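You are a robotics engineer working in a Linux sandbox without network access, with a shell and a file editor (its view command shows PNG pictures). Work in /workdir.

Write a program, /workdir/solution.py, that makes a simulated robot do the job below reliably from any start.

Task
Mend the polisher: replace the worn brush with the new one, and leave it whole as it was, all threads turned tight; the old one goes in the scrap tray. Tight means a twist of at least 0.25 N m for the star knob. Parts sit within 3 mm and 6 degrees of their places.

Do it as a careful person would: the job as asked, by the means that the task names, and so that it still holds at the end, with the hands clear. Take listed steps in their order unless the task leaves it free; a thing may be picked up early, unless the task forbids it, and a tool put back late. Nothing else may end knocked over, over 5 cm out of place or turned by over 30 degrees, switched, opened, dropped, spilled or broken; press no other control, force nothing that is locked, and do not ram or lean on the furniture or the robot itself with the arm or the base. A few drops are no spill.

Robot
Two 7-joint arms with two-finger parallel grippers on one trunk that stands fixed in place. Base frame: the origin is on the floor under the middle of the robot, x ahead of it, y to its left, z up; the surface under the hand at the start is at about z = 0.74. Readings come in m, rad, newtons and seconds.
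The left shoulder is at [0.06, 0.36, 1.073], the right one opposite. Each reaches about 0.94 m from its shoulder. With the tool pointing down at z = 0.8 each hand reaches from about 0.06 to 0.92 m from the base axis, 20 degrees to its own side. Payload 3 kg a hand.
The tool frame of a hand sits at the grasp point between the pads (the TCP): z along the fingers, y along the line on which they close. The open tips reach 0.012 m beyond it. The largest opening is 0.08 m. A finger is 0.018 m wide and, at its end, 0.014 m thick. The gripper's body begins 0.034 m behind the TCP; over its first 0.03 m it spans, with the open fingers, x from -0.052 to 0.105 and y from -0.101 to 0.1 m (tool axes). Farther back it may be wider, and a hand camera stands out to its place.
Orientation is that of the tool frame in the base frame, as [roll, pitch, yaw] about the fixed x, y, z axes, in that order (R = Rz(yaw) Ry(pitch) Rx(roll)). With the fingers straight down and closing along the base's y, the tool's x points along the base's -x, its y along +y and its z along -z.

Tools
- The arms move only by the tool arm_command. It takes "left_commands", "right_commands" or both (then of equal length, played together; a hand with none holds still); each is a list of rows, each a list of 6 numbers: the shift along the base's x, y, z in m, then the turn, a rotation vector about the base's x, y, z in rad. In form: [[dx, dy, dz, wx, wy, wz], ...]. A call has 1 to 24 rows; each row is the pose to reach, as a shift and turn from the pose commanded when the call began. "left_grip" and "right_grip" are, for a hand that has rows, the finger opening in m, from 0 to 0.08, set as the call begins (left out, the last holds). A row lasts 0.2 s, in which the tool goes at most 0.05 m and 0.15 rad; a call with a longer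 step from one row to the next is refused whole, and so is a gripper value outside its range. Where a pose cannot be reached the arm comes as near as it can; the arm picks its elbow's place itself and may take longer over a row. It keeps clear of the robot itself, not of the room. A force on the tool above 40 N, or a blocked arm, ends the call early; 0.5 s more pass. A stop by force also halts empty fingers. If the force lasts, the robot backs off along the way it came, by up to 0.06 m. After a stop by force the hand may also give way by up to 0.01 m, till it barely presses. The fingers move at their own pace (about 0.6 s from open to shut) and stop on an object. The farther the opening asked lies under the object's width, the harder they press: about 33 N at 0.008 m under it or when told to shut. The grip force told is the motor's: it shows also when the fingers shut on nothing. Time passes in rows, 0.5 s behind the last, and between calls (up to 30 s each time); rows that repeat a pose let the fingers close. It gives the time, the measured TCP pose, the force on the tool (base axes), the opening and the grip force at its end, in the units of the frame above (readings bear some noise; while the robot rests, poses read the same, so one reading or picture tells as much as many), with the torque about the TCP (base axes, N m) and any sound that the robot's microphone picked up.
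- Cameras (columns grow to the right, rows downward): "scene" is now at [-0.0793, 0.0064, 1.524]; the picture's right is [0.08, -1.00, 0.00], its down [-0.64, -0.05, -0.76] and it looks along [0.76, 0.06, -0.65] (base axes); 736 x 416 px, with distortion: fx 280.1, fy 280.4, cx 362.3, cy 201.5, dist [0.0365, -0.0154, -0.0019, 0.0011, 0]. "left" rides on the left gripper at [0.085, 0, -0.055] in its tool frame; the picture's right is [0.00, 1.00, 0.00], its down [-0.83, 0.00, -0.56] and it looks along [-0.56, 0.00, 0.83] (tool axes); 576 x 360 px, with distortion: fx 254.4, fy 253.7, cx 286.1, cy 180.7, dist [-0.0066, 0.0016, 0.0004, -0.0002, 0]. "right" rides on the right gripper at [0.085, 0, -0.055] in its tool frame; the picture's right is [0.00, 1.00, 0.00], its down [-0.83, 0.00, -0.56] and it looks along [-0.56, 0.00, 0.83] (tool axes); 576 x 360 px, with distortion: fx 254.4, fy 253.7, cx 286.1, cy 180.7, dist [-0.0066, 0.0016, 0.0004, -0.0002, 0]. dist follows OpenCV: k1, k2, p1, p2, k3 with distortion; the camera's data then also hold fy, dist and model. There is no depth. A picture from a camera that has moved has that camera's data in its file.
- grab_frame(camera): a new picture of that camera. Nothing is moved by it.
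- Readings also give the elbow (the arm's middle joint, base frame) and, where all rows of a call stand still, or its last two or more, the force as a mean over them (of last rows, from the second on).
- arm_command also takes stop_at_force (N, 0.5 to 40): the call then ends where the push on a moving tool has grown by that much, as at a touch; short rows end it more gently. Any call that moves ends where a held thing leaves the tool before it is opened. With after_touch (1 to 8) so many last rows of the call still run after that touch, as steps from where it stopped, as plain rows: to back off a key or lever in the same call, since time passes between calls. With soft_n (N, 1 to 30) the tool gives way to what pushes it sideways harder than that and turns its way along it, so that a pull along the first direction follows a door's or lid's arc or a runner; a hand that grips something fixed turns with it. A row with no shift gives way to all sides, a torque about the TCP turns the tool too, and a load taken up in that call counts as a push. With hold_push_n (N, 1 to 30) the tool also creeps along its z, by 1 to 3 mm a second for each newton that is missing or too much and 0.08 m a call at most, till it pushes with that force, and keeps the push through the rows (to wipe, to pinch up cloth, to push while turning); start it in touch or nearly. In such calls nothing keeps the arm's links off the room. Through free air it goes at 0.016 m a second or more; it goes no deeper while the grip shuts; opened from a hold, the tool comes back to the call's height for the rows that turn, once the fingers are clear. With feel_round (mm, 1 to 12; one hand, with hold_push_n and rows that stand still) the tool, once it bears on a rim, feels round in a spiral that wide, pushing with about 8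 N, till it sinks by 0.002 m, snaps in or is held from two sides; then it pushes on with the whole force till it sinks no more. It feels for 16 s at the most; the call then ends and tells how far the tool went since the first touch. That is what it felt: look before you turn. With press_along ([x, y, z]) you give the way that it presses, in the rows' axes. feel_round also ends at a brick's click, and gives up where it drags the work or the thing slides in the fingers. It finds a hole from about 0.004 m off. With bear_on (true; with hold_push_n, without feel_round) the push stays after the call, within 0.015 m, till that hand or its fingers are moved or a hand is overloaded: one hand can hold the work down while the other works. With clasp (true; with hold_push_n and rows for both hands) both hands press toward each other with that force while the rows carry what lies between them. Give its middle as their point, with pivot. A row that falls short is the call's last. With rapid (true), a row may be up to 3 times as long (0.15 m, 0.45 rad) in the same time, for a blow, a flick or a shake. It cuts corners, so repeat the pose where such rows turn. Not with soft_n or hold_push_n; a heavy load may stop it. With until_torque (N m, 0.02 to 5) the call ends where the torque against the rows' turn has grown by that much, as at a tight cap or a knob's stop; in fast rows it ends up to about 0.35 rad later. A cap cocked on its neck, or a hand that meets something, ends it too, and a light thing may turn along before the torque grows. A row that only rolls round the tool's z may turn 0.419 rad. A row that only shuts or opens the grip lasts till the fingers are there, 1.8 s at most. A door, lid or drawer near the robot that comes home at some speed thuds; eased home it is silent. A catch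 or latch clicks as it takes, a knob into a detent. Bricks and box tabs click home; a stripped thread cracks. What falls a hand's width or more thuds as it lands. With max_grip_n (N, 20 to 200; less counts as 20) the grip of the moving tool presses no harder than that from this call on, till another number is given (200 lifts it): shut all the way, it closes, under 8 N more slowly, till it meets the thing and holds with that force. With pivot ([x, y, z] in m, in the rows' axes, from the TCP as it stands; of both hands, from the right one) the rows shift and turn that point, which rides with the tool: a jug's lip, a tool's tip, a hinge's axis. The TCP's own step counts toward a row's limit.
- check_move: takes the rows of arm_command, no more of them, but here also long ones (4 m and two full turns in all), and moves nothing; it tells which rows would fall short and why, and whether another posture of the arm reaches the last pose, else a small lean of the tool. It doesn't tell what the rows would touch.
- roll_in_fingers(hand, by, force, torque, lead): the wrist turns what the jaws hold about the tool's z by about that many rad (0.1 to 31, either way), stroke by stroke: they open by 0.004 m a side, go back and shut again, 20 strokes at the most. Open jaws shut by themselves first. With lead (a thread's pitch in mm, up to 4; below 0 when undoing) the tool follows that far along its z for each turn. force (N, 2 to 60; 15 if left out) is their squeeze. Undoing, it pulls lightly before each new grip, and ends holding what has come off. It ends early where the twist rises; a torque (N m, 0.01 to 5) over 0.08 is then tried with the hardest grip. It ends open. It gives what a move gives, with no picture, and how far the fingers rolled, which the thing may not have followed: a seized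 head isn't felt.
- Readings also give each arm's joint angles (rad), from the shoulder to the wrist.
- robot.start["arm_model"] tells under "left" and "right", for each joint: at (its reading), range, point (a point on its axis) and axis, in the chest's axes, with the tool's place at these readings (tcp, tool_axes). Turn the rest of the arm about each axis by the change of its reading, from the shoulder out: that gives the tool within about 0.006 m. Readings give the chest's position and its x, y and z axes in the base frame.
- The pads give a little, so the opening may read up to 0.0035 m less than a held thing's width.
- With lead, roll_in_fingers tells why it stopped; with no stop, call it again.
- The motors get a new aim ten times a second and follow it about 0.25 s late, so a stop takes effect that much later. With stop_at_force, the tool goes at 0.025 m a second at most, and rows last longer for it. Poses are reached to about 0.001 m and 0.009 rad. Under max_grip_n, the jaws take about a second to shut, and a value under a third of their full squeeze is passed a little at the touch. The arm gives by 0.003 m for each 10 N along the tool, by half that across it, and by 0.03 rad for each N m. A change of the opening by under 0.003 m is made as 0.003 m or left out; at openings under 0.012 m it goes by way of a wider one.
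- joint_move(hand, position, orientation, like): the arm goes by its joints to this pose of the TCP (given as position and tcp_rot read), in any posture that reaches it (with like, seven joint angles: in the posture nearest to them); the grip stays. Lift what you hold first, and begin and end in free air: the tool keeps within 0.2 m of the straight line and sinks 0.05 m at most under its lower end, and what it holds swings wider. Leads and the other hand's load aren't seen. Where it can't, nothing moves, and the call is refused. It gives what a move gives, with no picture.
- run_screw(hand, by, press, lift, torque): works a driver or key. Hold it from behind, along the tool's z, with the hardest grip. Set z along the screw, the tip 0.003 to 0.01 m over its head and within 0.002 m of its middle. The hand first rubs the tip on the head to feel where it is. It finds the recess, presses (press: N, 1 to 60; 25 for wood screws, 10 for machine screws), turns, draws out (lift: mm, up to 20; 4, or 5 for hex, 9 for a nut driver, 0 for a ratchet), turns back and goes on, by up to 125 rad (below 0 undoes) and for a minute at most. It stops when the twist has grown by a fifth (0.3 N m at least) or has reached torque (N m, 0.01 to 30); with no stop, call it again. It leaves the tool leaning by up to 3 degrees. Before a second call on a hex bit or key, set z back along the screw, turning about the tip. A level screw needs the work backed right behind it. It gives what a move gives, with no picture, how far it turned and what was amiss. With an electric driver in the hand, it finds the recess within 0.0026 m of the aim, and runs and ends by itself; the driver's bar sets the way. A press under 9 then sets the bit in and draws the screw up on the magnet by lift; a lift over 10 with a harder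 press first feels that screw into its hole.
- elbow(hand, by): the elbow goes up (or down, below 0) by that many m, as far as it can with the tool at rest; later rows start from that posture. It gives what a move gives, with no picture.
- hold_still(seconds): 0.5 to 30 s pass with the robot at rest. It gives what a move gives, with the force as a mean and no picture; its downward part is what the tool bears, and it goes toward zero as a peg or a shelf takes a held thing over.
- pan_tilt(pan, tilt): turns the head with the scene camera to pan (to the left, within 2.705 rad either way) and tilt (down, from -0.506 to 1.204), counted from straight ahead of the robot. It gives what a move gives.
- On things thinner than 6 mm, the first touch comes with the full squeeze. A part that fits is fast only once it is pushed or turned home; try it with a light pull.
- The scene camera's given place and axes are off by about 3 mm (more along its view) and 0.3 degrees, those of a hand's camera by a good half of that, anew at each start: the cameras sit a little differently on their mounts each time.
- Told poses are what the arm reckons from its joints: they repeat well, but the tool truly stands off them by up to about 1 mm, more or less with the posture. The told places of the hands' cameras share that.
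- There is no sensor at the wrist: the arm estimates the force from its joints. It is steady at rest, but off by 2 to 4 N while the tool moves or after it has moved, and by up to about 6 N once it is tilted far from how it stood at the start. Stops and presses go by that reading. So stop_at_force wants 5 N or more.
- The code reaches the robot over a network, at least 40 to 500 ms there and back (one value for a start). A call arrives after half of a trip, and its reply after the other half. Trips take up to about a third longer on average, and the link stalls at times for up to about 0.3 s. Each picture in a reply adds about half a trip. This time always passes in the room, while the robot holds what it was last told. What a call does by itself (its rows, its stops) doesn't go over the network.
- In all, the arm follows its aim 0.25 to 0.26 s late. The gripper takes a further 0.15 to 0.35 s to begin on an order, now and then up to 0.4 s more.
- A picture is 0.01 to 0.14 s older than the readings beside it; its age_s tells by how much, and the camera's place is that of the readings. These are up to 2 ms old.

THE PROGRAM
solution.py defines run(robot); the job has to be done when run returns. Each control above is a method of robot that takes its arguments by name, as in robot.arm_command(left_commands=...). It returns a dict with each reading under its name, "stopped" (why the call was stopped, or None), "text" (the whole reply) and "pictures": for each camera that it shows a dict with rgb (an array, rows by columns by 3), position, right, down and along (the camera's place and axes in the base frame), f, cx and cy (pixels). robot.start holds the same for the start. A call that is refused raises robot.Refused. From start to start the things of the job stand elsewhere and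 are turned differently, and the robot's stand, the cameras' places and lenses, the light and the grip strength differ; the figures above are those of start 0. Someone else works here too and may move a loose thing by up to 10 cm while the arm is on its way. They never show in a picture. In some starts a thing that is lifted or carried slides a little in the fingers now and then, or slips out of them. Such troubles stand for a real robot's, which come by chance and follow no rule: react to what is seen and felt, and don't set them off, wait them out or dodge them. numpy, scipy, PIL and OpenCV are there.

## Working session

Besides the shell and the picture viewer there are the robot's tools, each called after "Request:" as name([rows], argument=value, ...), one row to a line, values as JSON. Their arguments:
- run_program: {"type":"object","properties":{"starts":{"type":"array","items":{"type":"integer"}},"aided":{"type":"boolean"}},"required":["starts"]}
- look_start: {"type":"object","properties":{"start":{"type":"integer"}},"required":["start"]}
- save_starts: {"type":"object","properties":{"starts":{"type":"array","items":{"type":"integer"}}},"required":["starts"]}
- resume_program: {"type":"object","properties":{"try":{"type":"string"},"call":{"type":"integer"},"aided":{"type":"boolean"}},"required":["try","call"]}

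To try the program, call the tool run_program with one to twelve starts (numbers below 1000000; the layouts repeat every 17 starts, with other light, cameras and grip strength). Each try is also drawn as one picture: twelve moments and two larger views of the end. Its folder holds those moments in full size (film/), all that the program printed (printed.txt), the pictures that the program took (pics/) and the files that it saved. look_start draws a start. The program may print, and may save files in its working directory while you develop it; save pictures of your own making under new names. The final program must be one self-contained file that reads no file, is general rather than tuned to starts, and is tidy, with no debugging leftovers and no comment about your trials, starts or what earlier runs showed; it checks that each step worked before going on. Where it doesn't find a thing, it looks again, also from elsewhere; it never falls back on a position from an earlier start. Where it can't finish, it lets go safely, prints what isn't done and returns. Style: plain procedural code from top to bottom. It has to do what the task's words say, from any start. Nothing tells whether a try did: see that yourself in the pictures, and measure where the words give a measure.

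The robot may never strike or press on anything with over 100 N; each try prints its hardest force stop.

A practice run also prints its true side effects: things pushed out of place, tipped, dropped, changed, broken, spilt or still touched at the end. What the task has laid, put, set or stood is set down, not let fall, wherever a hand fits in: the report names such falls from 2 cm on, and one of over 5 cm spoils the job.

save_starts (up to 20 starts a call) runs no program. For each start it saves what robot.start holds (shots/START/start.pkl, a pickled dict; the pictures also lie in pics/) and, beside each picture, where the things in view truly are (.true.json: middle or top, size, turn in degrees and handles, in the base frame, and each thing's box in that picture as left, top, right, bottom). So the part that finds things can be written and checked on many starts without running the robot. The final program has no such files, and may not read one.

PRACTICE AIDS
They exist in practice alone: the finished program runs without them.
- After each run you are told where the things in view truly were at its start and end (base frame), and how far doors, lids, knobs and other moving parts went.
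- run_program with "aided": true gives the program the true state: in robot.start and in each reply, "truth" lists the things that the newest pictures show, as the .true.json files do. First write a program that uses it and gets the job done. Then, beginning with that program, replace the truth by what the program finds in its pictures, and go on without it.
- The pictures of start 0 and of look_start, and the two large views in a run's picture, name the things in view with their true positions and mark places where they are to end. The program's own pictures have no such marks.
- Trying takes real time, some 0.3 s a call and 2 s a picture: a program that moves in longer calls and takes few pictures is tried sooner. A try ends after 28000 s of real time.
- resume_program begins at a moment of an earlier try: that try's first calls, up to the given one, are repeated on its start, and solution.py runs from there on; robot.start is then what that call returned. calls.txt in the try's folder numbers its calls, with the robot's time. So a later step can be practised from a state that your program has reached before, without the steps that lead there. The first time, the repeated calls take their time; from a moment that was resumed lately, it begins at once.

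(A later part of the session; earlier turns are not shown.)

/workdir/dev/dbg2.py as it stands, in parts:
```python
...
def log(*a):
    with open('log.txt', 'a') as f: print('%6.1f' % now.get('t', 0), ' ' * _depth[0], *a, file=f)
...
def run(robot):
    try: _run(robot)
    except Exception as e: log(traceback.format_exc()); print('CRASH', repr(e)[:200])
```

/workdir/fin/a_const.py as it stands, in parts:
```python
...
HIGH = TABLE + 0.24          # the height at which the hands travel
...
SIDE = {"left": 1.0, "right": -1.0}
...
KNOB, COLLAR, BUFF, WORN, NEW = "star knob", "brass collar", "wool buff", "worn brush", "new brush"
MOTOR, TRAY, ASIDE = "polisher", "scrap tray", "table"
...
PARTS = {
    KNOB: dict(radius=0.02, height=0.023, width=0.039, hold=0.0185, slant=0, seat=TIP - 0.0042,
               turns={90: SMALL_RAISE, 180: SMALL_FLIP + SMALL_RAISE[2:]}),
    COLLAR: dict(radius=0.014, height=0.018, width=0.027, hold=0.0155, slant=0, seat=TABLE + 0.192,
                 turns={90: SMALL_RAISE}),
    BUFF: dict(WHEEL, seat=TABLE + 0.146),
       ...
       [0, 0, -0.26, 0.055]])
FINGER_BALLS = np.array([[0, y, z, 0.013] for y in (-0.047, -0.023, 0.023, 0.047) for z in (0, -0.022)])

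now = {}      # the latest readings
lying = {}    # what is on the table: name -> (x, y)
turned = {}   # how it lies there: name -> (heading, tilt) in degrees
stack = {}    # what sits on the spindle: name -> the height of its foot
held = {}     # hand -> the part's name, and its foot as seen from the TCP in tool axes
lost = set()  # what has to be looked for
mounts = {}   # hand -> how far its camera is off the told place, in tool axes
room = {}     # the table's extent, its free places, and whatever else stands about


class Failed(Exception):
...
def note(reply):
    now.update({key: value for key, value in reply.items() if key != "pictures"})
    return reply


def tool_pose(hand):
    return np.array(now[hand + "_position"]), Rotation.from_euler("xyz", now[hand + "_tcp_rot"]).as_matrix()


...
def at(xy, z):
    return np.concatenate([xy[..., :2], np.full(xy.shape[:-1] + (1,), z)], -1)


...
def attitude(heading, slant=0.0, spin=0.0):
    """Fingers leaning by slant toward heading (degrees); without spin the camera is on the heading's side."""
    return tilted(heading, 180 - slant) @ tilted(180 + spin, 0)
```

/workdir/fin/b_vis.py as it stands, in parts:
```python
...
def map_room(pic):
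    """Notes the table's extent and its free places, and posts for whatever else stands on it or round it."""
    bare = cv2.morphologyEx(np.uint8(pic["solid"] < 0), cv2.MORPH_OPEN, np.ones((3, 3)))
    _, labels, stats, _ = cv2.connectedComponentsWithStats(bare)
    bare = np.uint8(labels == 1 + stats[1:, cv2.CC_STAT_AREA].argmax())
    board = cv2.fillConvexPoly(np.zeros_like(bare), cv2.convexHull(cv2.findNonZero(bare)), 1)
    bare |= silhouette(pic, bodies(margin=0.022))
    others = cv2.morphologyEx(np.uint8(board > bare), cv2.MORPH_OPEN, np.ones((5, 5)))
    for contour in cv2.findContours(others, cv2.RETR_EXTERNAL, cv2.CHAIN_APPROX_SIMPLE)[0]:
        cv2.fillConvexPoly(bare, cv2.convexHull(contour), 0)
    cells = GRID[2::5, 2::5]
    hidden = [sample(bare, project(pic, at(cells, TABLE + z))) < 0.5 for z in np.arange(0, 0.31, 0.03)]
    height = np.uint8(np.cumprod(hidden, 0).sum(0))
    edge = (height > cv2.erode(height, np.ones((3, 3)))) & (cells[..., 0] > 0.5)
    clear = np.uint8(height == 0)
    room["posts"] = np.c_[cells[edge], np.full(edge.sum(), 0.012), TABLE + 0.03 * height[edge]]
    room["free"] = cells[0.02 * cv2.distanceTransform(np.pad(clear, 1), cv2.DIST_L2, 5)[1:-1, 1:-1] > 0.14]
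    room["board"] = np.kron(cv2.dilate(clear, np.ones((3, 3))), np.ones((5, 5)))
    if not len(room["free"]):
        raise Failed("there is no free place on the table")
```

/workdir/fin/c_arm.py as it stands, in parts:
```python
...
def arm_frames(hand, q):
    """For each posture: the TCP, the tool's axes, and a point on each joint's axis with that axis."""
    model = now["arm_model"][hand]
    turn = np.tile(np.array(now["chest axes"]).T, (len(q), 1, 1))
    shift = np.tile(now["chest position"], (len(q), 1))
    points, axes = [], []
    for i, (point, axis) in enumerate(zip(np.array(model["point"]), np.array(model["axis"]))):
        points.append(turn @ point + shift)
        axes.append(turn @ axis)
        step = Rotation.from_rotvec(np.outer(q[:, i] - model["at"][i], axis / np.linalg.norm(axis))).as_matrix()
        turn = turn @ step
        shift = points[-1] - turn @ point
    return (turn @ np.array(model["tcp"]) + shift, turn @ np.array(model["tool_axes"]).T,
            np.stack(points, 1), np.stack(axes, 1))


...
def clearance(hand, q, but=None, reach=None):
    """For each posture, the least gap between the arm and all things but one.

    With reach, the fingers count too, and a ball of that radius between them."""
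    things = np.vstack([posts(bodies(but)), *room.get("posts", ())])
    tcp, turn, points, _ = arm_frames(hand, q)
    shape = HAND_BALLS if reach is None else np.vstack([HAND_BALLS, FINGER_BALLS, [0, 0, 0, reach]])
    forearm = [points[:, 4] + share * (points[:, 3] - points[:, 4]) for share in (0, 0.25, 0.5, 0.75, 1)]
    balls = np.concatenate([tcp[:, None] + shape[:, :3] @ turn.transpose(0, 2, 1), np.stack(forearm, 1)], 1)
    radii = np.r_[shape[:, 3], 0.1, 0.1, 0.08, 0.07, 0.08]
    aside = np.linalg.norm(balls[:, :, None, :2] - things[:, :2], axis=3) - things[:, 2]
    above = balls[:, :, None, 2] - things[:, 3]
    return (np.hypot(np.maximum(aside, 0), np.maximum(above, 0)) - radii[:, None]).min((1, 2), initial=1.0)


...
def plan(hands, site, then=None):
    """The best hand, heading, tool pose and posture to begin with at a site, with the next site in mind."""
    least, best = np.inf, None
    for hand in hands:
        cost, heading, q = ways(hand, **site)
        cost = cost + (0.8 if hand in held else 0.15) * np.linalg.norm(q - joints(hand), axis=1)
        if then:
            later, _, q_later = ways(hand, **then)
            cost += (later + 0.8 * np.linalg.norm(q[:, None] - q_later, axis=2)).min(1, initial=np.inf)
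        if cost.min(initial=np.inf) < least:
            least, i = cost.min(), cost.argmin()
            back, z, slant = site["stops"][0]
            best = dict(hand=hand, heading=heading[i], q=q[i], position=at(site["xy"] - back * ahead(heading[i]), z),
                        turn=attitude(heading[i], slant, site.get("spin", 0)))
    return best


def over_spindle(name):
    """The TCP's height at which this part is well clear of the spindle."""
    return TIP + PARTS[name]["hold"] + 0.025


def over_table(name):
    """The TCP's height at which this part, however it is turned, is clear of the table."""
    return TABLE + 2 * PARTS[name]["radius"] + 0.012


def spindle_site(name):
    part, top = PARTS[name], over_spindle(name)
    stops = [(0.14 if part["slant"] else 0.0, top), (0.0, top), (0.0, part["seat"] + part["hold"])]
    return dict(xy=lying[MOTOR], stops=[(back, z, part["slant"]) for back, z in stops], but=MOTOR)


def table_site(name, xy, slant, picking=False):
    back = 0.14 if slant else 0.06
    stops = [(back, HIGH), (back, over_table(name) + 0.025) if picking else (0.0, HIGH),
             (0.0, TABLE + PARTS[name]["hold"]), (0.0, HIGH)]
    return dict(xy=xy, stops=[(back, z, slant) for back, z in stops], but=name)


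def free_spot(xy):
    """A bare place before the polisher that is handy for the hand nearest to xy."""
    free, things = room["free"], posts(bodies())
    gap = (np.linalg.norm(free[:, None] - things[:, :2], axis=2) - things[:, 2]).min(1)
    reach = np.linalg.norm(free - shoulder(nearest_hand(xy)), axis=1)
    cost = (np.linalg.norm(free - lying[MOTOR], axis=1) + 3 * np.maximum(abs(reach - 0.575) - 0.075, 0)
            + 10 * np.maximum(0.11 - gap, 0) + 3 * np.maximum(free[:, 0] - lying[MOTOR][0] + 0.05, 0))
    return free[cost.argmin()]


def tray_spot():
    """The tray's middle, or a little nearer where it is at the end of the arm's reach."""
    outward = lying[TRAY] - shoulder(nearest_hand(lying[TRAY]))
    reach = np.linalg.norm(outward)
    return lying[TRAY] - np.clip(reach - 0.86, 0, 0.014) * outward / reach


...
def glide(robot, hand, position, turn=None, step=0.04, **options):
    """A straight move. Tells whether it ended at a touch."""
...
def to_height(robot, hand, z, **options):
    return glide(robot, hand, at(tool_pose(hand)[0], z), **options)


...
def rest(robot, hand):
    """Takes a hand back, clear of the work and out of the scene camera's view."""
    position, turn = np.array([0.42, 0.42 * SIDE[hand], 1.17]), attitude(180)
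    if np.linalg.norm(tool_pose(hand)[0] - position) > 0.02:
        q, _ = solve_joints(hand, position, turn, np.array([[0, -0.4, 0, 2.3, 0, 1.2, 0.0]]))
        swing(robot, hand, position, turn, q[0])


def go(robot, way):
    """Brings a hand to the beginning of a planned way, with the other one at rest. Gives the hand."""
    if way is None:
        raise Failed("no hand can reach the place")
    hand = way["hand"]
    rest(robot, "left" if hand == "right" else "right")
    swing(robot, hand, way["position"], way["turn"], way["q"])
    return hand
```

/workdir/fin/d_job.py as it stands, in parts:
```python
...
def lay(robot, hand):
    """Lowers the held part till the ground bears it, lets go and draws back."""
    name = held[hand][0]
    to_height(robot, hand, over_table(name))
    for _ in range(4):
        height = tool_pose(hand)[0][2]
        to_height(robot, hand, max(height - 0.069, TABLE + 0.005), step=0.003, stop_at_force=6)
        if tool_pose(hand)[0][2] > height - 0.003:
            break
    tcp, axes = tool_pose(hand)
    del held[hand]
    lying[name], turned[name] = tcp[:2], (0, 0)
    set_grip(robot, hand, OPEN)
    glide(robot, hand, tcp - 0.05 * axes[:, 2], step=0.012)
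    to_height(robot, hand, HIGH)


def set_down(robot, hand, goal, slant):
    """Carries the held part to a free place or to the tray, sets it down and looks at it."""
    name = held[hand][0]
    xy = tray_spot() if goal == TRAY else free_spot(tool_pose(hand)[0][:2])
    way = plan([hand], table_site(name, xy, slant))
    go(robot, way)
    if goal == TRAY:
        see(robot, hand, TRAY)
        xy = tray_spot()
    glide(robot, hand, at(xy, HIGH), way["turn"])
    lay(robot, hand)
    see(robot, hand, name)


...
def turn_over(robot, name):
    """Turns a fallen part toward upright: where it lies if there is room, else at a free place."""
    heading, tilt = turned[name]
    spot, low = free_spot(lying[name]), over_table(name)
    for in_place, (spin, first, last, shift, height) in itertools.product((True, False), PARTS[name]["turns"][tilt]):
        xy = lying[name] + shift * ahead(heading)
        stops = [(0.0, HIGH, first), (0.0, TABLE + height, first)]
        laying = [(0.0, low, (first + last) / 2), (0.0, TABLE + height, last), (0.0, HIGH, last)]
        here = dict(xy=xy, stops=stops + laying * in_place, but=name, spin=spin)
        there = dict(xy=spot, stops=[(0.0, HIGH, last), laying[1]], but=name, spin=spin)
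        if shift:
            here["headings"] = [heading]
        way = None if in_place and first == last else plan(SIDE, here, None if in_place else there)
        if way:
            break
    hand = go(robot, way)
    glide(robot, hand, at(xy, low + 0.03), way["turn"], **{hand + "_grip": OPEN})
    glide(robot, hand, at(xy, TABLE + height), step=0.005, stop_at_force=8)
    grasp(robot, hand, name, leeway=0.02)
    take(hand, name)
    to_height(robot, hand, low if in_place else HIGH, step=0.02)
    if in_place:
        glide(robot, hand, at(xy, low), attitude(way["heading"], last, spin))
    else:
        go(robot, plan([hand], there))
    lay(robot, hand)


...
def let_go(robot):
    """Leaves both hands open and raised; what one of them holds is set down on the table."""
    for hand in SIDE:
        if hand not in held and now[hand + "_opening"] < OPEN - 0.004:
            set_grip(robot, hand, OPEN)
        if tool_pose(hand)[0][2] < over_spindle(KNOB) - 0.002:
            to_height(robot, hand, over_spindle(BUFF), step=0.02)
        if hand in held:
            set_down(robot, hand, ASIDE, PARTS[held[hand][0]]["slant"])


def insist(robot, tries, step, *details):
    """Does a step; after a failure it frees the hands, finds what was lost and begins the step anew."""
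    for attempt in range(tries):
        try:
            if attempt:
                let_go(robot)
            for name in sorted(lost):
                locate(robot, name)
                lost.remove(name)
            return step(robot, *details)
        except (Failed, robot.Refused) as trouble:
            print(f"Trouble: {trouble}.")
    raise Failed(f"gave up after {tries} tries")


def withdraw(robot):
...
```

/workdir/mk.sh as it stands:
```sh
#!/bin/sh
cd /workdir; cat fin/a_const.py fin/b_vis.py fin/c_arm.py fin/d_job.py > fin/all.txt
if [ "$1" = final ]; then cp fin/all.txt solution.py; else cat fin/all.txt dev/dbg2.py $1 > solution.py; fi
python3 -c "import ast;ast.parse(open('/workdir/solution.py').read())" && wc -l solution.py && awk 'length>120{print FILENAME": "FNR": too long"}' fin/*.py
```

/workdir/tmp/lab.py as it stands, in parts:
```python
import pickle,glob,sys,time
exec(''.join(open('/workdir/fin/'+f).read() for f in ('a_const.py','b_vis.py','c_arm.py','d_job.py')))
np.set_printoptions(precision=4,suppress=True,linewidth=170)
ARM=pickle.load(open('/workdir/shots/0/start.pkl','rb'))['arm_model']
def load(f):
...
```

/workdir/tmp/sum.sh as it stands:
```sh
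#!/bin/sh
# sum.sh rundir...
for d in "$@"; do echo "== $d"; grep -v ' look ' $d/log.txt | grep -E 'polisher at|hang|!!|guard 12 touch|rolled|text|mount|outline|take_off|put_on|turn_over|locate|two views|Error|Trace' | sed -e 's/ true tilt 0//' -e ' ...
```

Request:
run_program(starts=[105,121,124,0,7,123], aided=true)

```text
start 105: the program ran to its end; ended at 555 s after 278 calls; force stops 0; side effects: none; picture: runs/014_start105/film.png
truly, at the start (base frame, m): upright shoe polisher middle [0.718, 0.094, 0.851], turned -71.0 degrees; new brush middle [0.679, 0.288, 0.763], turned 32.0 degrees; wool buff middle [0.718, 0.094, 0.909], turned -71.0 degrees; brass collar middle [0.718, 0.094, 0.941], turned -71.0 degrees; star knob middle [0.718, 0.094, 0.961], turned -71.0 degrees; worn brush middle [0.718, 0.094, 0.863], turned -71.0 degrees; shine scrap top [0.892, -0.228, 0.744], turned -53.0 degrees
truly, at the end (base frame, m): upright shoe polisher middle [0.718, 0.094, 0.851], turned -71.0 degrees; new brush middle [0.718, 0.094, 0.863], turned 35.0 degrees; wool buff middle [0.718, 0.093, 0.909], turned -59.0 degrees; brass collar middle [0.718, 0.093, 0.941], turned -72.0 degrees; star knob middle [0.718, 0.094, 0.961], turned 33.0 degrees; worn brush middle [0.894, -0.224, 0.767], turned -102.0 degrees; shine scrap top [0.893, -0.228, 0.744], turned -53.0 degrees
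Trouble: the wool buff slipped from the fingers.
Trouble: the new brush slipped from the fingers.
Done: the new brush is on, the knob is tight and the worn brush lies in the scrap tray.

start 121: the program ran to its end; ended at 515 s after 266 calls; force stops 0; side effects: none; picture: runs/014_start121/film.png
truly, at the start (base frame, m): upright shoe polisher middle [0.595, -0.016, 0.851], turned -121.0 degrees; new brush middle [0.636, 0.226, 0.763], turned -179.0 degrees; wool buff middle [0.595, -0.016, 0.909], turned -121.0 degrees; brass collar middle [0.595, -0.016, 0.941], turned -121.0 degrees; star knob middle [0.595, -0.016, 0.961], turned -121.0 degrees; worn brush middle [0.595, -0.016, 0.863], turned -121.0 degrees; shine scrap top [0.83, -0.186, 0.744], turned -110.0 degrees
truly, at the end (base frame, m): upright shoe polisher middle [0.595, -0.016, 0.851], turned -121.0 degrees; wool buff middle [0.595, -0.016, 0.909], turned -101.0 degrees; brass collar middle [0.595, -0.016, 0.941], turned -118.0 degrees; star knob middle [0.265, 0.22, 0.76], turned 109.0 degrees; worn brush middle [0.831, -0.182, 0.767], turned -172.0 degrees; shine scrap top [0.83, -0.186, 0.744], turned -110.0 degrees
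Trouble: the wool buff slipped from the fingers.
Trouble: the worn brush slipped from the fingers.
Trouble: the star knob slipped from the fingers.
Trouble: the right hand fell short.
Trouble: the right hand fell short.
Trouble: the right hand fell short.
Trouble: the right hand fell short.
Trouble: the right hand fell short.
Trouble: the right hand fell short.
Trouble: the right hand fell short.
Trouble: the right hand fell short.
Trouble: the right hand fell short.
Not done (gave up after 10 tries): star knob to the polisher.
Trouble: the right hand fell short.
Trouble: the right hand fell short.
Trouble: the right hand fell short.
Not done (gave up after 3 tries): taking the hands clear.

start 124: the program ran to its end; ended at 489 s after 255 calls; force stops 0; side effects: none; picture: runs/014_start124/film.png
truly, at the start (base frame, m): upright shoe polisher middle [0.71, -0.161, 0.851], turned -82.0 degrees; new brush middle [0.659, 0.013, 0.763], turned -110.0 degrees; wool buff middle [0.71, -0.161, 0.909], turned -82.0 degrees; brass collar middle [0.71, -0.161, 0.941], turned -82.0 degrees; star knob middle [0.71, -0.161, 0.961], turned -82.0 degrees; worn brush middle [0.71, -0.161, 0.863], turned -82.0 degrees; shine scrap top [0.764, -0.398, 0.744], turned -103.0 degrees; leaflet middle [0.98, 0.119, 0.873], turned -96.0 degrees
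truly, at the end (base frame, m): upright shoe polisher middle [0.711, -0.161, 0.851], turned -83.0 degrees; new brush middle [0.712, -0.161, 0.863], turned -111.0 degrees; wool buff middle [0.711, -0.162, 0.909], turned -83.0 degrees; brass collar middle [0.711, -0.162, 0.941], turned -83.0 degrees; star knob middle [0.711, -0.161, 0.961], turned 27.0 degrees; worn brush middle [0.766, -0.397, 0.767], turned -112.0 degrees; shine scrap top [0.764, -0.398, 0.744], turned -103.0 degrees
Done: the new brush is on, the knob is tight and the worn brush lies in the scrap tray.

start 0: the program ran to its end; ended at 618 s after 271 calls; force stops 0; side effects: none; picture: runs/014_start0/film.png
truly, at the start (base frame, m): upright shoe polisher middle [0.716, -0.001, 0.851], turned -71.0 degrees; new brush middle [0.731, 0.28, 0.763], turned 139.0 degrees; wool buff middle [0.716, -0.001, 0.909], turned -71.0 degrees; brass collar middle [0.716, -0.001, 0.941], turned -71.0 degrees; star knob middle [0.716, -0.001, 0.961], turned -71.0 degrees; worn brush middle [0.716, -0.001, 0.863], turned -71.0 degrees; shine scrap top [0.838, -0.29, 0.744], turned -67.0 degrees
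truly, at the end (base frame, m): upright shoe polisher middle [0.716, -0.001, 0.851], turned -72.0 degrees; new brush middle [0.716, -0.001, 0.863], turned 109.0 degrees; wool buff middle [0.716, 0.0, 0.909], turned -75.0 degrees; brass collar middle [0.716, 0.0, 0.941], turned -66.0 degrees; star knob middle [0.716, -0.001, 0.961], turned 34.0 degrees; worn brush middle [0.842, -0.292, 0.767], turned -101.0 degrees; shine scrap top [0.838, -0.29, 0.744], turned -67.0 degrees
Trouble: the wool buff slipped from the fingers.
Done: the new brush is on, the knob is tight and the worn brush lies in the scrap tray.

start 7: the program ran to its end; ended at 535 s after 252 calls; force stops 0; side effects: none; picture: runs/014_start7/film.png
truly, at the start (base frame, m): upright shoe polisher middle [0.765, 0.002, 0.851], turned -86.0 degrees; new brush middle [0.749, 0.206, 0.763], turned -179.0 degrees; wool buff middle [0.765, 0.002, 0.909], turned -86.0 degrees; brass collar middle [0.765, 0.002, 0.941], turned -86.0 degrees; star knob middle [0.765, 0.002, 0.961], turned -86.0 degrees; worn brush middle [0.765, 0.002, 0.863], turned -86.0 degrees; shine scrap top [0.715, -0.229, 0.744], turned -105.0 degrees; scrap tray middle [0.715, -0.229, 0.755], turned -105.0 degrees
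truly, at the end (base frame, m): upright shoe polisher middle [0.763, 0.0, 0.851], turned -84.0 degrees; new brush middle [0.763, 0.001, 0.863], turned -179.0 degrees; wool buff middle [0.763, 0.001, 0.909], turned -81.0 degrees; brass collar middle [0.763, 0.001, 0.941], turned -100.0 degrees; star knob middle [0.763, 0.0, 0.961], turned 28.0 degrees; worn brush middle [0.716, -0.229, 0.767], turned -84.0 degrees; shine scrap top [0.715, -0.229, 0.744], turned -105.0 degrees
Done: the new brush is on, the knob is tight and the worn brush lies in the scrap tray.

start 123: the program ran to its end; ended at 556 s after 253 calls; force stops 0; side effects: none; picture: runs/014_start123/film.png
truly, at the start (base frame, m): upright shoe polisher middle [0.74, 0.002, 0.851], turned -65.0 degrees; new brush middle [0.77, 0.325, 0.763], turned 113.0 degrees; wool buff middle [0.74, 0.002, 0.909], turned -65.0 degrees; brass collar middle [0.74, 0.002, 0.941], turned -65.0 degrees; star knob middle [0.74, 0.002, 0.961], turned -65.0 degrees; worn brush middle [0.74, 0.002, 0.863], turned -65.0 degrees; shine scrap top [0.903, -0.207, 0.744], turned -86.0 degrees
truly, at the end (base frame, m): upright shoe polisher middle [0.74, 0.002, 0.851], turned -65.0 degrees; new brush middle [0.74, 0.002, 0.863], turned 85.0 degrees; wool buff middle [0.74, 0.002, 0.909], turned -51.0 degrees; brass collar middle [0.74, 0.002, 0.941], turned -65.0 degrees; star knob middle [0.74, 0.002, 0.961], turned 58.0 degrees; worn brush middle [0.905, -0.206, 0.767], turned -98.0 degrees; shine scrap top [0.903, -0.207, 0.744], turned -86.0 degrees
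Done: the new brush is on, the knob is tight and the worn brush lies in the scrap tray.
```

```bash
cd /workdir; tmp/sum.sh runs/014_start105 runs/014_start0 runs/014_start121; awk '$1>400' runs/014_start121/log.txt | cut -c1-200 | tail -62 | head -50; tail -30 runs/014_start121/calls.txt | cut -c1-200 | head -20
```

```text
== runs/014_start105
 P [16.6, 3.2] | P [-0.7, 2.7] |
18.1 mount [-1.8, -1.2, -3.7] P [0.3, -0.7] | P [0.3, -3.0] |
33.4 mount [0.4, 0.8, 1.3] P [1.5, -0.7] |
33.4 take_off ['star knob'] | P [0.2, -0.3] |
146.5 take_off ['brass collar'] | P [0.2, -0.4] |
174.0 take_off ['wool buff'] | P [0.4, -0.7] |
188.6 !! checked Failed('the wool buff slipped from the fingers') |
191.9 locate ['wool buff'] |
193.9 take_off ['wool buff'] | P [0.4, -0.9] |
226.8 take_off ['worn brush'] | P [0.4, -3.3] |
275.8 two views: new brush at [0.6792, 0.2873] [0.0, 0.0] err [0.2, -0.7] |
285.8 put_on ['left'] |
285.8 text: heard: thud |
287.5 !! checked Failed('the new brush slipped from the fingers') |
288.9 locate ['new brush'] |
301.9 two views: new brush at [0.6692, 0.2093] [0.0, 0.0] err [1.2, 0.3] |
311.3 put_on ['left'] | P [1.0, -1.3] | hang [0.0, 0.9, 0.4] true [0.2, 0.3, -0.0] | P [-0.2, -0.7] |
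335.3 two views: wool buff at [0.4982, -0.1225] [0.0, 0.0] err [0.2, 0.5] |
344.8 put_on ['left'] | P [-0.3, -0.9] | hang [-0.5, -0.6, -1.1] true [-0.7, -1.5, -0.5] | P [0.2, -0.6] |
369.6 two views: brass collar at [0.539, 0.218] [0.0, 0.0] err [1.0, 0.0] |
377.6 put_on ['left'] | P [0.2, -0.8] | hang [0.2, -0.5, -0.1] true [-1.1, -0.6, 0.4] | P [0.3, -0.9] |
401.6 two views: star knob at [0.5177, 0.0177] [0.0, 0.0] err [-0.3, -0.3] |
410.1 put_on ['left'] | P [-0.1, -0.7] | hang [0.1, 1.1, 0.2] true [0.2, 0.2, -0.4] | pokes 1 | P [0.7, -0.1] | P [0.5, 0.1] |
489.8 rolled 9.634 the twist at the wrist rose to the torque asked for | P [0.6, -1.1] |
== runs/014_start0
 P [23.4, 3.9] | P [-0.9, 0.6] |
23.5 mount [-1.0, -0.4, -0.0] P [-0.5, -0.2] | P [3.4, -0.0] |
44.9 mount [3.9, 0.7, -3.5] P [0.1, -0.7] |
44.9 take_off ['star knob'] | P [0.9, -0.7] |
163.3 take_off ['brass collar'] | P [-0.4, -0.2] |
201.6 take_off ['wool buff'] | P [0.4, -1.4] |
242.6 take_off ['worn brush'] | P [-0.4, -1.2] |
294.7 two views: new brush at [0.7313, 0.2807] [0.0, 0.0] err [0.3, 0.7] |
305.9 put_on ['left'] | P [1.3, 0.7] | hang [-0.7, 1.0, 0.7] true [-0.7, 1.3, -0.0] | P [0.8, -0.2] |
336.9 two views: wool buff at [0.6379, -0.2015] [0.0, 0.0] err [-0.1, -0.5] |
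347.8 !! checked Failed('the wool buff slipped from the fingers') |
351.7 locate ['wool buff'] |
358.5 outline wool buff [1.264, -0.124] [177.0, 90.0] 0.35 |
369.5 two views: wool buff at [0.6379, -0.2007] [0.0, 0.0] err [-0.1, -0.7] |
381.0 put_on ['right'] | P [0.2, -1.5] | hang [0.6, -0.7, 1.0] true [-0.2, 1.0, 0.1] | P [-0.1, -0.4] |
413.5 two views: brass collar at [0.5173, -0.0837] [0.0, 0.0] err [0.3, -0.7] |
422.6 put_on ['left'] | P [-0.3, -0.0] | hang [0.1, -0.0, 0.2] true [0.9, 0.8, 0.2] | P [-0.4, -0.1] |
452.9 two views: star knob at [0.5172, 0.0784] [0.0, 0.0] err [0.2, -1.6] |
462.5 put_on ['right'] | P [1.0, -0.4] | hang [-0.2, 0.7, 0.7] true [0.2, 1.8, -0.3] | pokes 1 | P [1.2, -0.4] | P [0.8, -0.4] |
555.0 rolled 8.378 the twist at the wrist rose to the torque asked for | P [0.6, -0.1] |
== runs/014_start121
 P [15.5, -2.6] | P [0.0, 2.3] |
22.0 mount [0.5, -1.9, 1.7] P [0.2, -0.1] | P [0.5, 1.9] |
40.9 mount [-1.1, -1.0, 2.1] P [0.5, 0.8] |
40.9 take_off ['star knob'] | P [0.3, 0.0] |
157.8 take_off ['brass collar'] | P [0.3, 0.3] |
191.6 take_off ['wool buff'] | P [-0.5, 1.1] |
210.4 !! checked Failed('the wool buff slipped from the fingers') |
213.5 locate ['wool buff'] |
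215.6 take_off ['wool buff'] | P [-0.0, 0.8] |
249.8 take_off ['worn brush'] | P [0.1, -0.4] |
271.1 !! checked Failed('the worn brush slipped from the fingers') |
274.4 locate ['worn brush'] |
277.2 take_off ['worn brush'] | P [0.4, -0.4] |
328.2 two views: new brush at [0.6359, 0.2266] [0.0, 0.0] err [-0.1, 0.6] |
338.4 put_on ['left'] | P [-0.1, 0.9] | hang [-0.6, -1.3, -0.9] true [-0.7, -2.3, -0.2] | P [0.6, 1.4] |
366.9 two views: wool buff at [0.3582, 0.2178] [0.0, 0.0] err [-0.8, 0.8] |
377.9 put_on ['left'] | P [-0.2, 1.8] | hang [-0.4, -0.3, -1.6] true [0.2, -1.2, -0.6] | P [0.0, 1.8] |
408.6 two views: brass collar at [0.5378, -0.2217] [0.0, 0.0] err [0.8, 0.3] |
417.5 put_on ['right'] | P [0.4, 0.4] | hang [-0.6, 0.6, 0.2] true [-1.0, 0.0, 0.3] | P [0.6, 0.2] |
442.4 two views: star knob at [0.3981, 0.0776] [0.0, 0.0] err [0.1, -0.4] |
450.1 text: heard: thud |
452.0 !! checked Failed('the star knob slipped from the fingers') |
455.2 locate ['star knob'] |
462.2 outline star knob [0.265, 0.215] [292.0, 90.0] 0.7 |
473.3 two views: star knob at [0.2636, 0.2176] [0.0, 180.0] err [-0.4, -0.4] true tilt 180 |
475.9 turn_over ['star knob'] |
502.3 text: right hand out of reach, approached as far as the arm can: row 4 (row 4: the arm would meet the other arm; shor |
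503.9 !! glide Failed('the right hand fell short') |
503.9 text: right hand out of reach, approached as far as the arm can: row 1 (row 1: the arm would meet the other arm; short |
504.9 !! glide Failed('the right hand fell short') |
504.9 text: right hand out of reach, approached as far as the arm can: row 1 (row 1: the arm would meet the other arm; short |
505.9 !! glide Failed('the right hand fell short') |
505.9 text: right hand out of reach, approached as far as the arm can: row 1 (row 1: the arm would meet the other arm; short |
506.8 !! glide Failed('the right hand fell short') |
506.8 text: right hand out of reach, approached as far as the arm can: row 1 (row 1: the arm would meet the other arm; short |
507.8 !! glide Failed('the right hand fell short') |
507.8 text: right hand out of reach, approached as far as the arm can: row 1 (row 1: the arm would meet the other arm; short |
508.8 !! glide Failed('the right hand fell short') |
508.8 text: right hand out of reach, approached as far as the arm can: row 1 (row 1: the arm would meet the other arm; short |
509.8 !! glide Failed('the right hand fell short') |
509.8 text: right hand out of reach, approached as far as the arm can: row 1 (row 1: the arm would meet the other arm; short |
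510.8 !! glide Failed('the right hand fell short') |
510.8 text: right hand out of reach, approached as far as the arm can: row 1 (row 1: the arm would meet the other arm; short |
511.8 !! glide Failed('the right hand fell short') |
511.8 text: right hand out of reach, approached as far as the arm can: row 1 (row 1: the arm would meet the other arm; short |
512.8 !! glide Failed('the right hand fell short') |
512.8 text: right hand out of reach, approached as far as the arm can: row 1 (row 1: the arm would meet the other arm; short |
513.8 !! glide Failed('the right hand fell short') |
513.8 text: right hand out of reach, approached as far as the arm can: row 1 (row 1: the arm would meet the other arm; short |
514.8 !! glide Failed('the right hand fell short') |
 450.1      text: heard: thud
 452.0      !! checked Failed('the star knob slipped from the fingers')
 452.0  let_go []
 455.2  locate ['star knob']
 459.3   went right 210 [0.4, 0.3, 0.2, 1.8, -0.1, 1.0, 0.1]
 459.3   look 046_right_locate
 459.3   search ['star knob']
 462.2    look 047_scene_locate-search
 462.2    outline star knob [0.265, 0.215] [292.0, 90.0] 0.7
 462.2   star knob at [0.2651, 0.2146] [292.0, 90.0] err [1.1, -3.4] true tilt 180
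 462.2  move ['star knob', 'polisher']
 462.2   pick ['star knob']
 468.1     went right 195 [0.9, 0.4, 0.3, 1.8, -0.2, 1.0, 1.0]
 468.1      look 048_right_pick-inspect-see
 468.1     star knob at [0.2633, 0.2167] [0.0, 0.0] err [-0.7, -1.3] true tilt 180
 471.4      look 049_right_pick-inspect-see
 471.4     star knob at [0.2621, 0.2167] [0.0, 0.0] err [-1.9, -1.3] true tilt 180
 473.3      look 050_right_pick-inspect-see
 473.3     star knob at [0.26, 0.2167] [0.0, 0.0] err [-4.0, -1.3] true tilt 180
 473.3    two views: star knob at [0.2636, 0.2176] [0.0, 180.0] err [-0.4, -0.4] true tilt 180
 475.9    turn_over ['star knob']
 482.2     went right 15 [0.3, 0.8, 1.0, 1.6, -0.2, 1.4, -2.1]
 487.6     guard 8 free [0.2642, 0.2176, 0.758] F [-0.1, -1.0, 0.2] op 0.06 aim [0.2636, 0.2176, 0.758]
 489.0     grasped [0.2642, 0.2176, 0.7582] F [-0.2, -1.0, 0.1] op 0.039
 497.8     guard 6 touch [0.2639, 0.2179, 0.7635] F [-2.4, 0.3, 3.0] op 0.039 aim [0.2635, 0.2172, 0.745]
 499.1     guard 6 touch [0.2638, 0.2178, 0.7635] F [-1.9, 1.0, 2.5] op 0.039 aim [0.2639, 0.2179, 0.745]
 502.3       text: right hand out of reach, approached as far as the arm can: row 4 (row 4: the arm would meet the other arm; short by 0.018 m and 0.0 rad)
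 503.9      !! glide Failed('the right hand fell short')
 503.9  let_go []
 503.9     text: right hand out of reach, approached as far as the arm can: row 1 (row 1: the arm would meet the other arm; short by 0.018 m and 0.0 rad)
 504.9    !! glide Failed('the right hand fell short')
 504.9  let_go []
 504.9     text: right hand out of reach, approached as far as the arm can: row 1 (row 1: the arm would meet the other arm; short by 0.018 m and 0.0 rad)
 505.9    !! glide Failed('the right hand fell short')
 505.9  let_go []
 505.9     text: right hand out of reach, approached as far as the arm can: row 1 (row 1: the arm would meet the other arm; short by 0.018 m and 0.0 rad)
 506.8    !! glide Failed('the right hand fell short')
 506.8  let_go []
 506.8     text: right hand out of reach, approached as far as the arm can: row 1 (row 1: the arm would meet the other arm; short by 0.018 m and 0.0 rad)
 507.8    !! glide Failed('the right hand fell short')
 507.8  let_go []
 507.8     text: right hand out of reach, approached as far as the arm can: row 1 (row 1: the arm would meet the other arm; short by 0.018 m and 0.0 rad)
 508.8    !! glide Failed('the right hand fell short')
 508.8  let_go []
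 508.8     text: right hand out of reach, approached as far as the arm can: row 1 (row 1: the arm would meet the other arm; short by 0.018 m and 0.0 rad)
 509.8    !! glide Failed('the right hand fell short')
 509.8  let_go []
 509.8     text: right hand out of reach, approached as far as the arm can: row 1 (row 1: the arm would meet the other arm; short by 0.018 m and 0.0 rad)
 510.8    !! glide Failed('the right hand fell short')
 510.8  let_go []
237 468.1 s joint_move
238 468.4 s grab_frame
239 471.4 s arm_command
240 471.7 s grab_frame
241 473.3 s arm_command
242 473.6 s grab_frame
243 475.9 s arm_command
244 482.2 s joint_move
245 484.0 s arm_command
246 487.6 s arm_command
247 489.0 s arm_command
248 490.3 s arm_command
249 493.5 s arm_command
250 494.7 s arm_command
251 497.8 s arm_command
252 499.1 s arm_command
253 500.3 s arm_command
254 502.3 s arm_command
255 503.9 s arm_command
256 504.9 s arm_command
```

View /workdir/runs/014_start121/film.png

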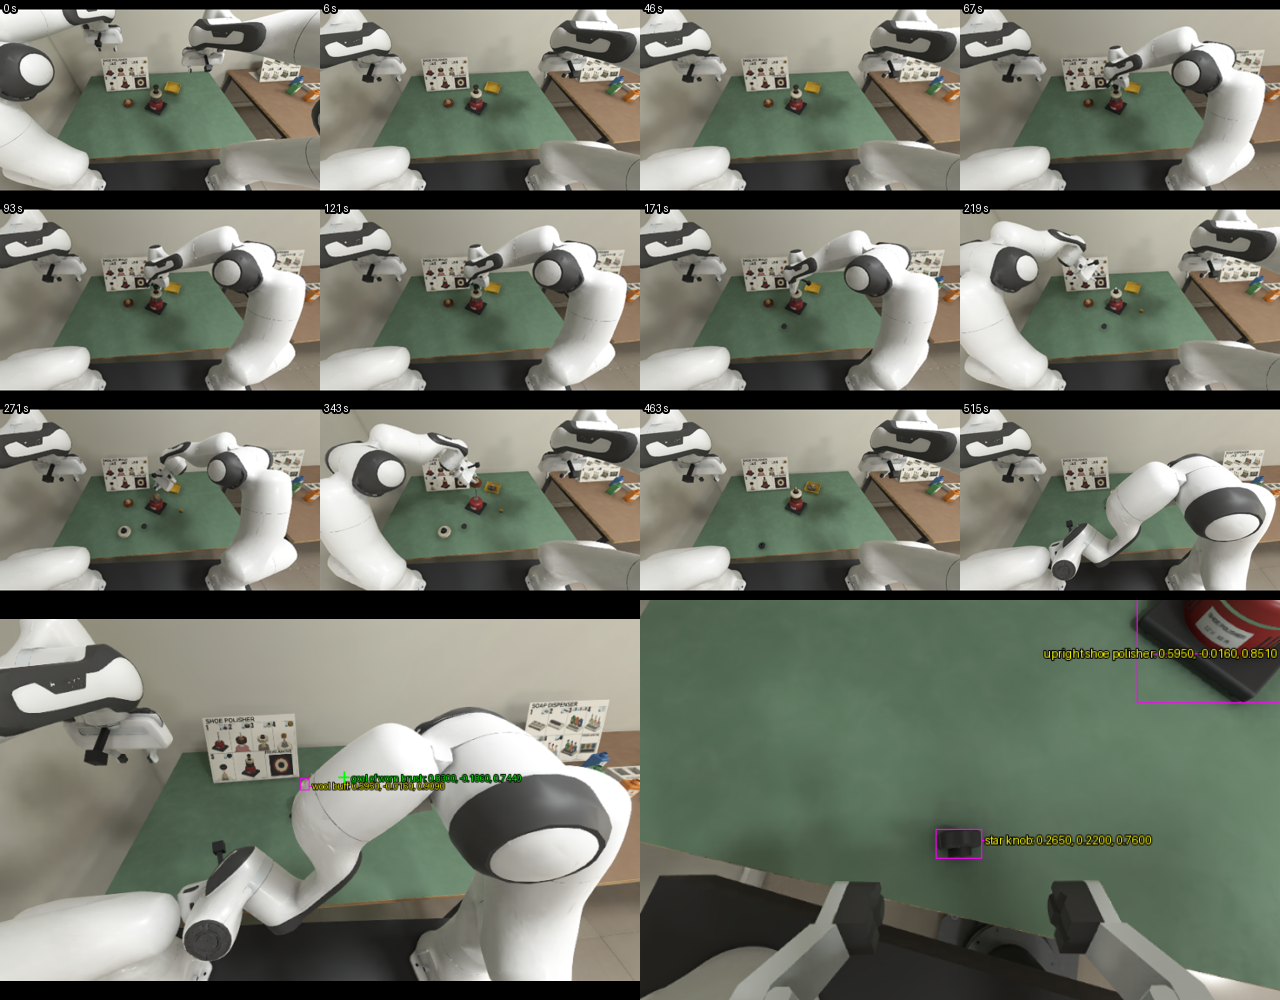

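```bash
cd /workdir && python3 - <<'E'
def sub(p,*pairs):
    p='/workdir/fin/'+p; s=open(p).read()
    for old,new in pairs:
        assert s.count(old)==1,(p,old,s.count(old)); s=s.replace(old,new)
    open(p,'w').write(s)
sub('a_const.py',
("""for z in (0, -0.022)])

""","""for z in (0, -0.022)])

# The left arm at rest: its TCP, and the arm as balls in the base frame. The right arm is its mirror image.
REST = np.array([0.42, 0.42, 1.17])
RESTING_BALLS = np.array([[0.06, 0.36, z, 0.15] for z in (0.8, 0.93, 1.07, 1.25)]
                         + [[0.42, 0.42, 1.27, 0.13], [0.38, 0.41, 1.43, 0.11], [0.2, 0.38, 1.43, 0.11]])

"""),
("""room = {}     # the table's extent, its free places, and whatever else stands about
""","""room = {}     # the table's extent, its free places, and whatever else stands about
visited = []  # the postures from which the step under way has been tried
"""))
sub('b_vis.py',
("""    room["free"] = cells[0.02 * cv2.distanceTransform(np.pad(clear, 1), cv2.DIST_L2, 5)[1:-1, 1:-1] > 0.14]
""","""    margin = 0.02 * cv2.distanceTransform(np.pad(clear, 1), cv2.DIST_L2, 5)[1:-1, 1:-1]
    room["free"], room["margin"] = cells[margin > 0.14], margin[margin > 0.14]
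"""))
sub('c_arm.py',
('''"""For each posture, the least gap between the arm and all things but one.
''','''"""For each posture, the least gap from the arm to the other one at rest and to all things but one.
'''),
("""    return (np.hypot(np.maximum(aside, 0), np.maximum(above, 0)) - radii[:, None]).min((1, 2), initial=1.0)
""","""    other = np.linalg.norm(balls[:, :, None] - RESTING_BALLS[:, :3] * [1, -SIDE[hand], 1], axis=3)
    gaps = np.dstack([np.hypot(np.maximum(aside, 0), np.maximum(above, 0)), other - RESTING_BALLS[:, 3]])
    return (gaps - radii[:, None]).min((1, 2))
"""),
("""        if then:
""","""        cost += sum(1.5 * np.exp(-((q - posture) ** 2).sum(1)) for side, posture in shunned if side == hand)
        if then:
"""),
("""+ 10 * np.maximum(0.11 - gap, 0) + 3 * np.maximum(free[:, 0] - lying[MOTOR][0] + 0.05, 0))
""","""+ 10 * np.maximum(0.11 - gap, 0) + 3 * np.maximum(free[:, 0] - lying[MOTOR][0] + 0.05, 0)
            + 2 * np.maximum(0.3 - room["margin"], 0))
"""),
('''"""A bare place before the polisher that is handy for the hand nearest to xy."""''','''"""A bare place near the polisher, well inside the table's edges, that is handy for the hand nearest to xy."""'''),
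("np.array([0.42, 0.42 * SIDE[hand], 1.17]), attitude(180)","REST * [1, SIDE[hand], 1], attitude(180)"),
("""    hand = way["hand"]
    rest(""","""    hand = way["hand"]
    now["way"] = hand, way["q"]
    rest("""))
sub('a_const.py',("visited = []  # the postures from which the step under way has been tried","shunned = []  # the hands and postures with which the step under way has failed"),
("now = {}      # the latest readings","now = {}      # the latest readings, and the latest way taken"))
sub('d_job.py',
("""    to_height(robot, hand, over_table(name))
    for _ in range(4):
""","""    for _ in range(8):
"""),
("""    glide(robot, hand, at(xy, HIGH), way["turn"])
    lay(robot, hand)
""","""    glide(robot, hand, at(xy, HIGH), way["turn"])
    to_height(robot, hand, over_table(name))
    lay(robot, hand)
"""),
("""        go(robot, plan([hand], there))
""","""        go(robot, plan([hand], there))
        to_height(robot, hand, low)
"""),
("""        if tool_pose(hand)[0][2] < over_spindle(KNOB) - 0.002:
            to_height(robot, hand, over_spindle(BUFF), step=0.02)
        if hand in held:
""","""        low = tool_pose(hand)[0][2] < over_spindle(KNOB) - 0.002
        if low and to_height(robot, hand, over_spindle(BUFF), step=0.02, stop_at_force=25) and hand in held:
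            lay(robot, hand)
        if hand in held:
"""),
("""    for attempt in range(tries):
""","""    shunned.clear()
    for attempt in range(tries):
"""),
("""            print(f"Trouble: {trouble}.")
""","""            print(f"Trouble: {trouble}.")
            if "way" in now and not lost:
                shunned.append(now.pop("way"))
"""))
E
cat tmp/t10.py
```

```text
exec(open('/workdir/tmp/lab.py').read())
assert np.allclose(attitude(33,48,20),Rotation.from_euler("xyz",[180,-48,33],degrees=True).as_matrix()@tilted(20,0))
ims=[]
for f in sorted(glob.glob('/workdir/runs/00[89]*/*_scene_[sm]*.pkl'))+sorted(glob.glob('/workdir/runs/01[01]*/*_scene_survey.pkl'))[-5:]:
    pic,cam,T=load(f); true=dict(lying); lying.clear(); s=''; t0=time.time()
    if 'mid' in f: room.update(keep)
    for n in (MOTOR,TRAY,NEW,BUFF,COLLAR,KNOB,WORN):
        if n in true: s+=' | %s %s'%(n[-4:],(np.round((lying[n]-true[n])*1000).astype(int),int(turned[n][1])) if find(pic,n) else 'NONE')
    if 'survey' in f and '011' not in f:
        map_room(pic); keep=dict(room); s+=' posts %d free %d'%(len(room['posts']),len(room['free']))
        for h in SIDE:
            w=plan([h],spindle_site(KNOB)); s+=' %s:%s'%(h,'vert' if w else 'slant' if plan([h],spindle_site(BUFF)) else 'NO')
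        w=plan(SIDE,spindle_site(WORN),table_site(WORN,tray_spot(),48)); s+=' worn:%s'%(w and w['hand'])
        w=plan(SIDE,table_site(NEW,lying[NEW],48,True),spindle_site(NEW)); s+=' new:%s'%(w and w['hand'])
        img=pic['rgb'][:,:,::-1].copy()
        for p in room['posts']: cv2.line(img,*[tuple(np.int32(project(pic,at(p[:2],z))).tolist()) for z in (TABLE,p[3])],(0,0,255),1)
        for p in project(pic,at(room['free'],TABLE)): cv2.circle(img,tuple(np.int32(p).tolist()),1,(255,255,0))
        ims.append(img[60:380,100:640])
    print(f.split('/')[-2][4:],f.split('_')[-1][:-4],s.replace('array',''),'%.1fs'%(time.time()-t0))
cv2.imwrite('/workdir/tmp/a.png',np.vstack([np.hstack(ims[i:i+3]) for i in range(0,9,3)]))
```

```bash
cd /workdir && ./mk.sh && cat > tmp/t23.py <<'E'
exec(open('/workdir/tmp/lab.py').read())
for f in sorted(glob.glob('/workdir/runs/01[34]*/*_scene_survey.pkl')):
    pic,cam,T=load(f); map_room(pic); t0=time.time()
    lying[MOTOR]=np.array(T['upright shoe polisher']['centre'][:2]); s=str(lying[MOTOR])
    for n in (KNOB,COLLAR,BUFF):
        xy=free_spot(lying[MOTOR]); w=plan(SIDE,spindle_site(n),table_site(n,xy,PARTS[n]['slant'])); lying[n]=xy; turned[n]=(0,0); del stack[n]
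        s+=' %s %s m%.2f %s'%(n[-4:],xy.round(2),room['margin'][np.linalg.norm(room['free']-xy,axis=1).argmin()],w and w['hand'][0])
    w=plan(SIDE,spindle_site(WORN),table_site(WORN,tray_spot(),48)); s+=' worn:%s'%(w and w['hand'][0])
    for n in (NEW,BUFF,COLLAR,KNOB):
        w=plan(SIDE,table_site(n,lying[n],PARTS[n]['slant'],True),spindle_site(n)); s+=' %s:%s'%(n[-4:],w and w['hand'][0]); del lying[n]
    print(f.split('/')[-2][4:],s,'%.0fs'%(time.time()-t0))
E
python3 tmp/t23.py
```

```text
1060 solution.py
start104 [ 0.595 -0.016] knob [ 0.54 -0.22] m0.32 r llar [0.46 0.16] m0.26 r buff [ 0.56 -0.36] m0.31 r worn:r rush:l buff:r llar:r knob:r 15s
start108 [0.791 0.119] knob [0.64 0.28] m0.32 l llar [0.6  0.02] m0.26 l buff [0.58 0.16] m0.26 l worn:r rush:l buff:l llar:l knob:l 12s
start109 [0.765 0.002] knob [0.6  0.14] m0.24 r llar [0.64 0.32] m0.28 l buff [ 0.56 -0.04] m0.22 l worn:r rush:l buff:l llar:l knob:l 14s
start114 [0.691 0.164] knob [0.52 0.04] m0.31 l llar [0.56 0.34] m0.32 l buff [ 0.52 -0.1 ] m0.32 l worn:r rush:r buff:l llar:l knob:l 15s
start117 [ 0.774 -0.163] knob [ 0.62 -0.02] m0.23 r llar [ 0.58 -0.24] m0.22 r buff [ 0.6  -0.58] m0.26 r worn:r rush:r buff:r llar:r knob:r 14s
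start12 [0.691 0.164] knob [0.52 0.04] m0.32 l llar [0.56 0.34] m0.30 l buff [ 0.52 -0.1 ] m0.32 l worn:r rush:l buff:l llar:l knob:l 14s
start0 [ 0.716 -0.001] knob [ 0.66 -0.2 ] m0.30 r llar [ 0.64 -0.34] m0.28 r buff [ 0.54 -0.12] m0.19 l worn:r rush:l buff:r llar:r knob:r 13s
start105 [0.718 0.094] knob [0.54 0.22] m0.30 l llar [ 0.56 -0.06] m0.30 l buff [0.5  0.08] m0.24 l worn:r rush:l buff:l llar:l knob:l 15s
start121 [ 0.595 -0.016] knob [ 0.54 -0.22] m0.32 r llar [0.46 0.16] m0.26 r buff [ 0.56 -0.36] m0.32 r worn:r rush:l buff:r llar:r knob:r 15s
start123 [0.74  0.002] knob [0.66 0.2 ] m0.30 l llar [0.56 0.12] m0.26 r buff [0.58 0.3 ] m0.30 l worn:r rush:l buff:l llar:r knob:l 15s
start124 [ 0.71  -0.161] knob [ 0.56 -0.32] m0.31 r llar [ 0.52 -0.06] m0.28 r buff [ 0.58 -0.46] m0.30 r worn:r rush:r buff:r llar:r knob:r 13s
start7 [0.765 0.002] knob [0.6  0.14] m0.24 r llar [ 0.56 -0.04] m0.22 l buff [0.62 0.28] m0.26 l worn:r rush:l buff:l llar:l knob:l 14s
```

```bash
cd /workdir && cat > tmp/mkres.py <<'E'
# mkres.py pkl "python lines for the body of run" -> dev/res.py ; prints the call number
import sys,pickle,base64,zlib,re,os
d=pickle.load(open(sys.argv[1],'rb')); ARM=pickle.load(open('/workdir/shots/0/start.pkl','rb'))['arm_model']
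n=d['now']; arm=n.get('arm_model',ARM)
blob=base64.b64encode(zlib.compress(pickle.dumps((d['state'],arm,{k:v for k,v in n.items() if k!='truth'})))).decode()
open('/workdir/dev/res.py','w').write(f'''
import base64, zlib
def run(robot):
    state, arm, was = pickle.loads(zlib.decompress(base64.b64decode("{blob}")))
    for x, v in zip((lying, turned, stack, held, mounts, room), state): x.update(v)
    now.update(was); note(robot.start); now["arm_model"] = arm
    if "margin" not in room: room["margin"] = np.full(len(room["free"]), 0.3)
    try:
'''+''.join('        '+l+'\n' for l in sys.argv[2].split('\n'))+'''    except Exception as e: log(traceback.format_exc()); print('CRASH', repr(e)[:200])
''')
for l in open(os.path.dirname(sys.argv[1])+'/calls.txt'):
    m=l.split()
    if len(m)>3 and m[0].isdigit() and abs(float(m[1])-n['t'])<1.0: print(l.strip())
E
python3 tmp/mkres.py runs/014_start121/047_scene_locate-search.pkl 'lost.add(KNOB); find(look(robot,"scene"),KNOB); lost.clear()
insist(robot,10,move,KNOB,MOTOR)
insist(robot,3,withdraw)' && ./mk.sh dev/res.py
```

```text
235 462.2 s joint_move
236 462.6 s grab_frame
1072 solution.py
```

Request:
resume_program(try="runs/014_start121", call=236, aided=true)

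```text
start 121: the program ran to its end; ended at 737 s after 113 calls; force stops 0; side effects: none; picture: runs/015_start121/film.png
truly, at the start (base frame, m): upright shoe polisher middle [0.595, -0.016, 0.851], turned -121.0 degrees; new brush middle [0.636, 0.226, 0.763], turned -179.0 degrees; wool buff middle [0.595, -0.016, 0.909], turned -121.0 degrees; brass collar middle [0.595, -0.016, 0.941], turned -121.0 degrees; star knob middle [0.595, -0.016, 0.961], turned -121.0 degrees; worn brush middle [0.595, -0.016, 0.863], turned -121.0 degrees; shine scrap top [0.83, -0.186, 0.744], turned -110.0 degrees
truly, at the end (base frame, m): upright shoe polisher middle [0.595, -0.014, 0.851], turned -123.0 degrees; new brush middle [0.595, -0.014, 0.863], turned 164.0 degrees; wool buff middle [0.595, -0.014, 0.909], turned -103.0 degrees; brass collar middle [0.595, -0.015, 0.941], turned -120.0 degrees; star knob middle [0.595, -0.014, 0.961], turned 42.0 degrees; worn brush middle [0.831, -0.182, 0.767], turned -172.0 degrees; shine scrap top [0.83, -0.186, 0.744], turned -110.0 degrees
Trouble: there is no clear way for the right hand.
Trouble: there is no clear way for the right hand.
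Trouble: there is no clear way for the right hand.
Trouble: there is no clear way for the right hand.
Trouble: the star knob lies elsewhere than expected.
```

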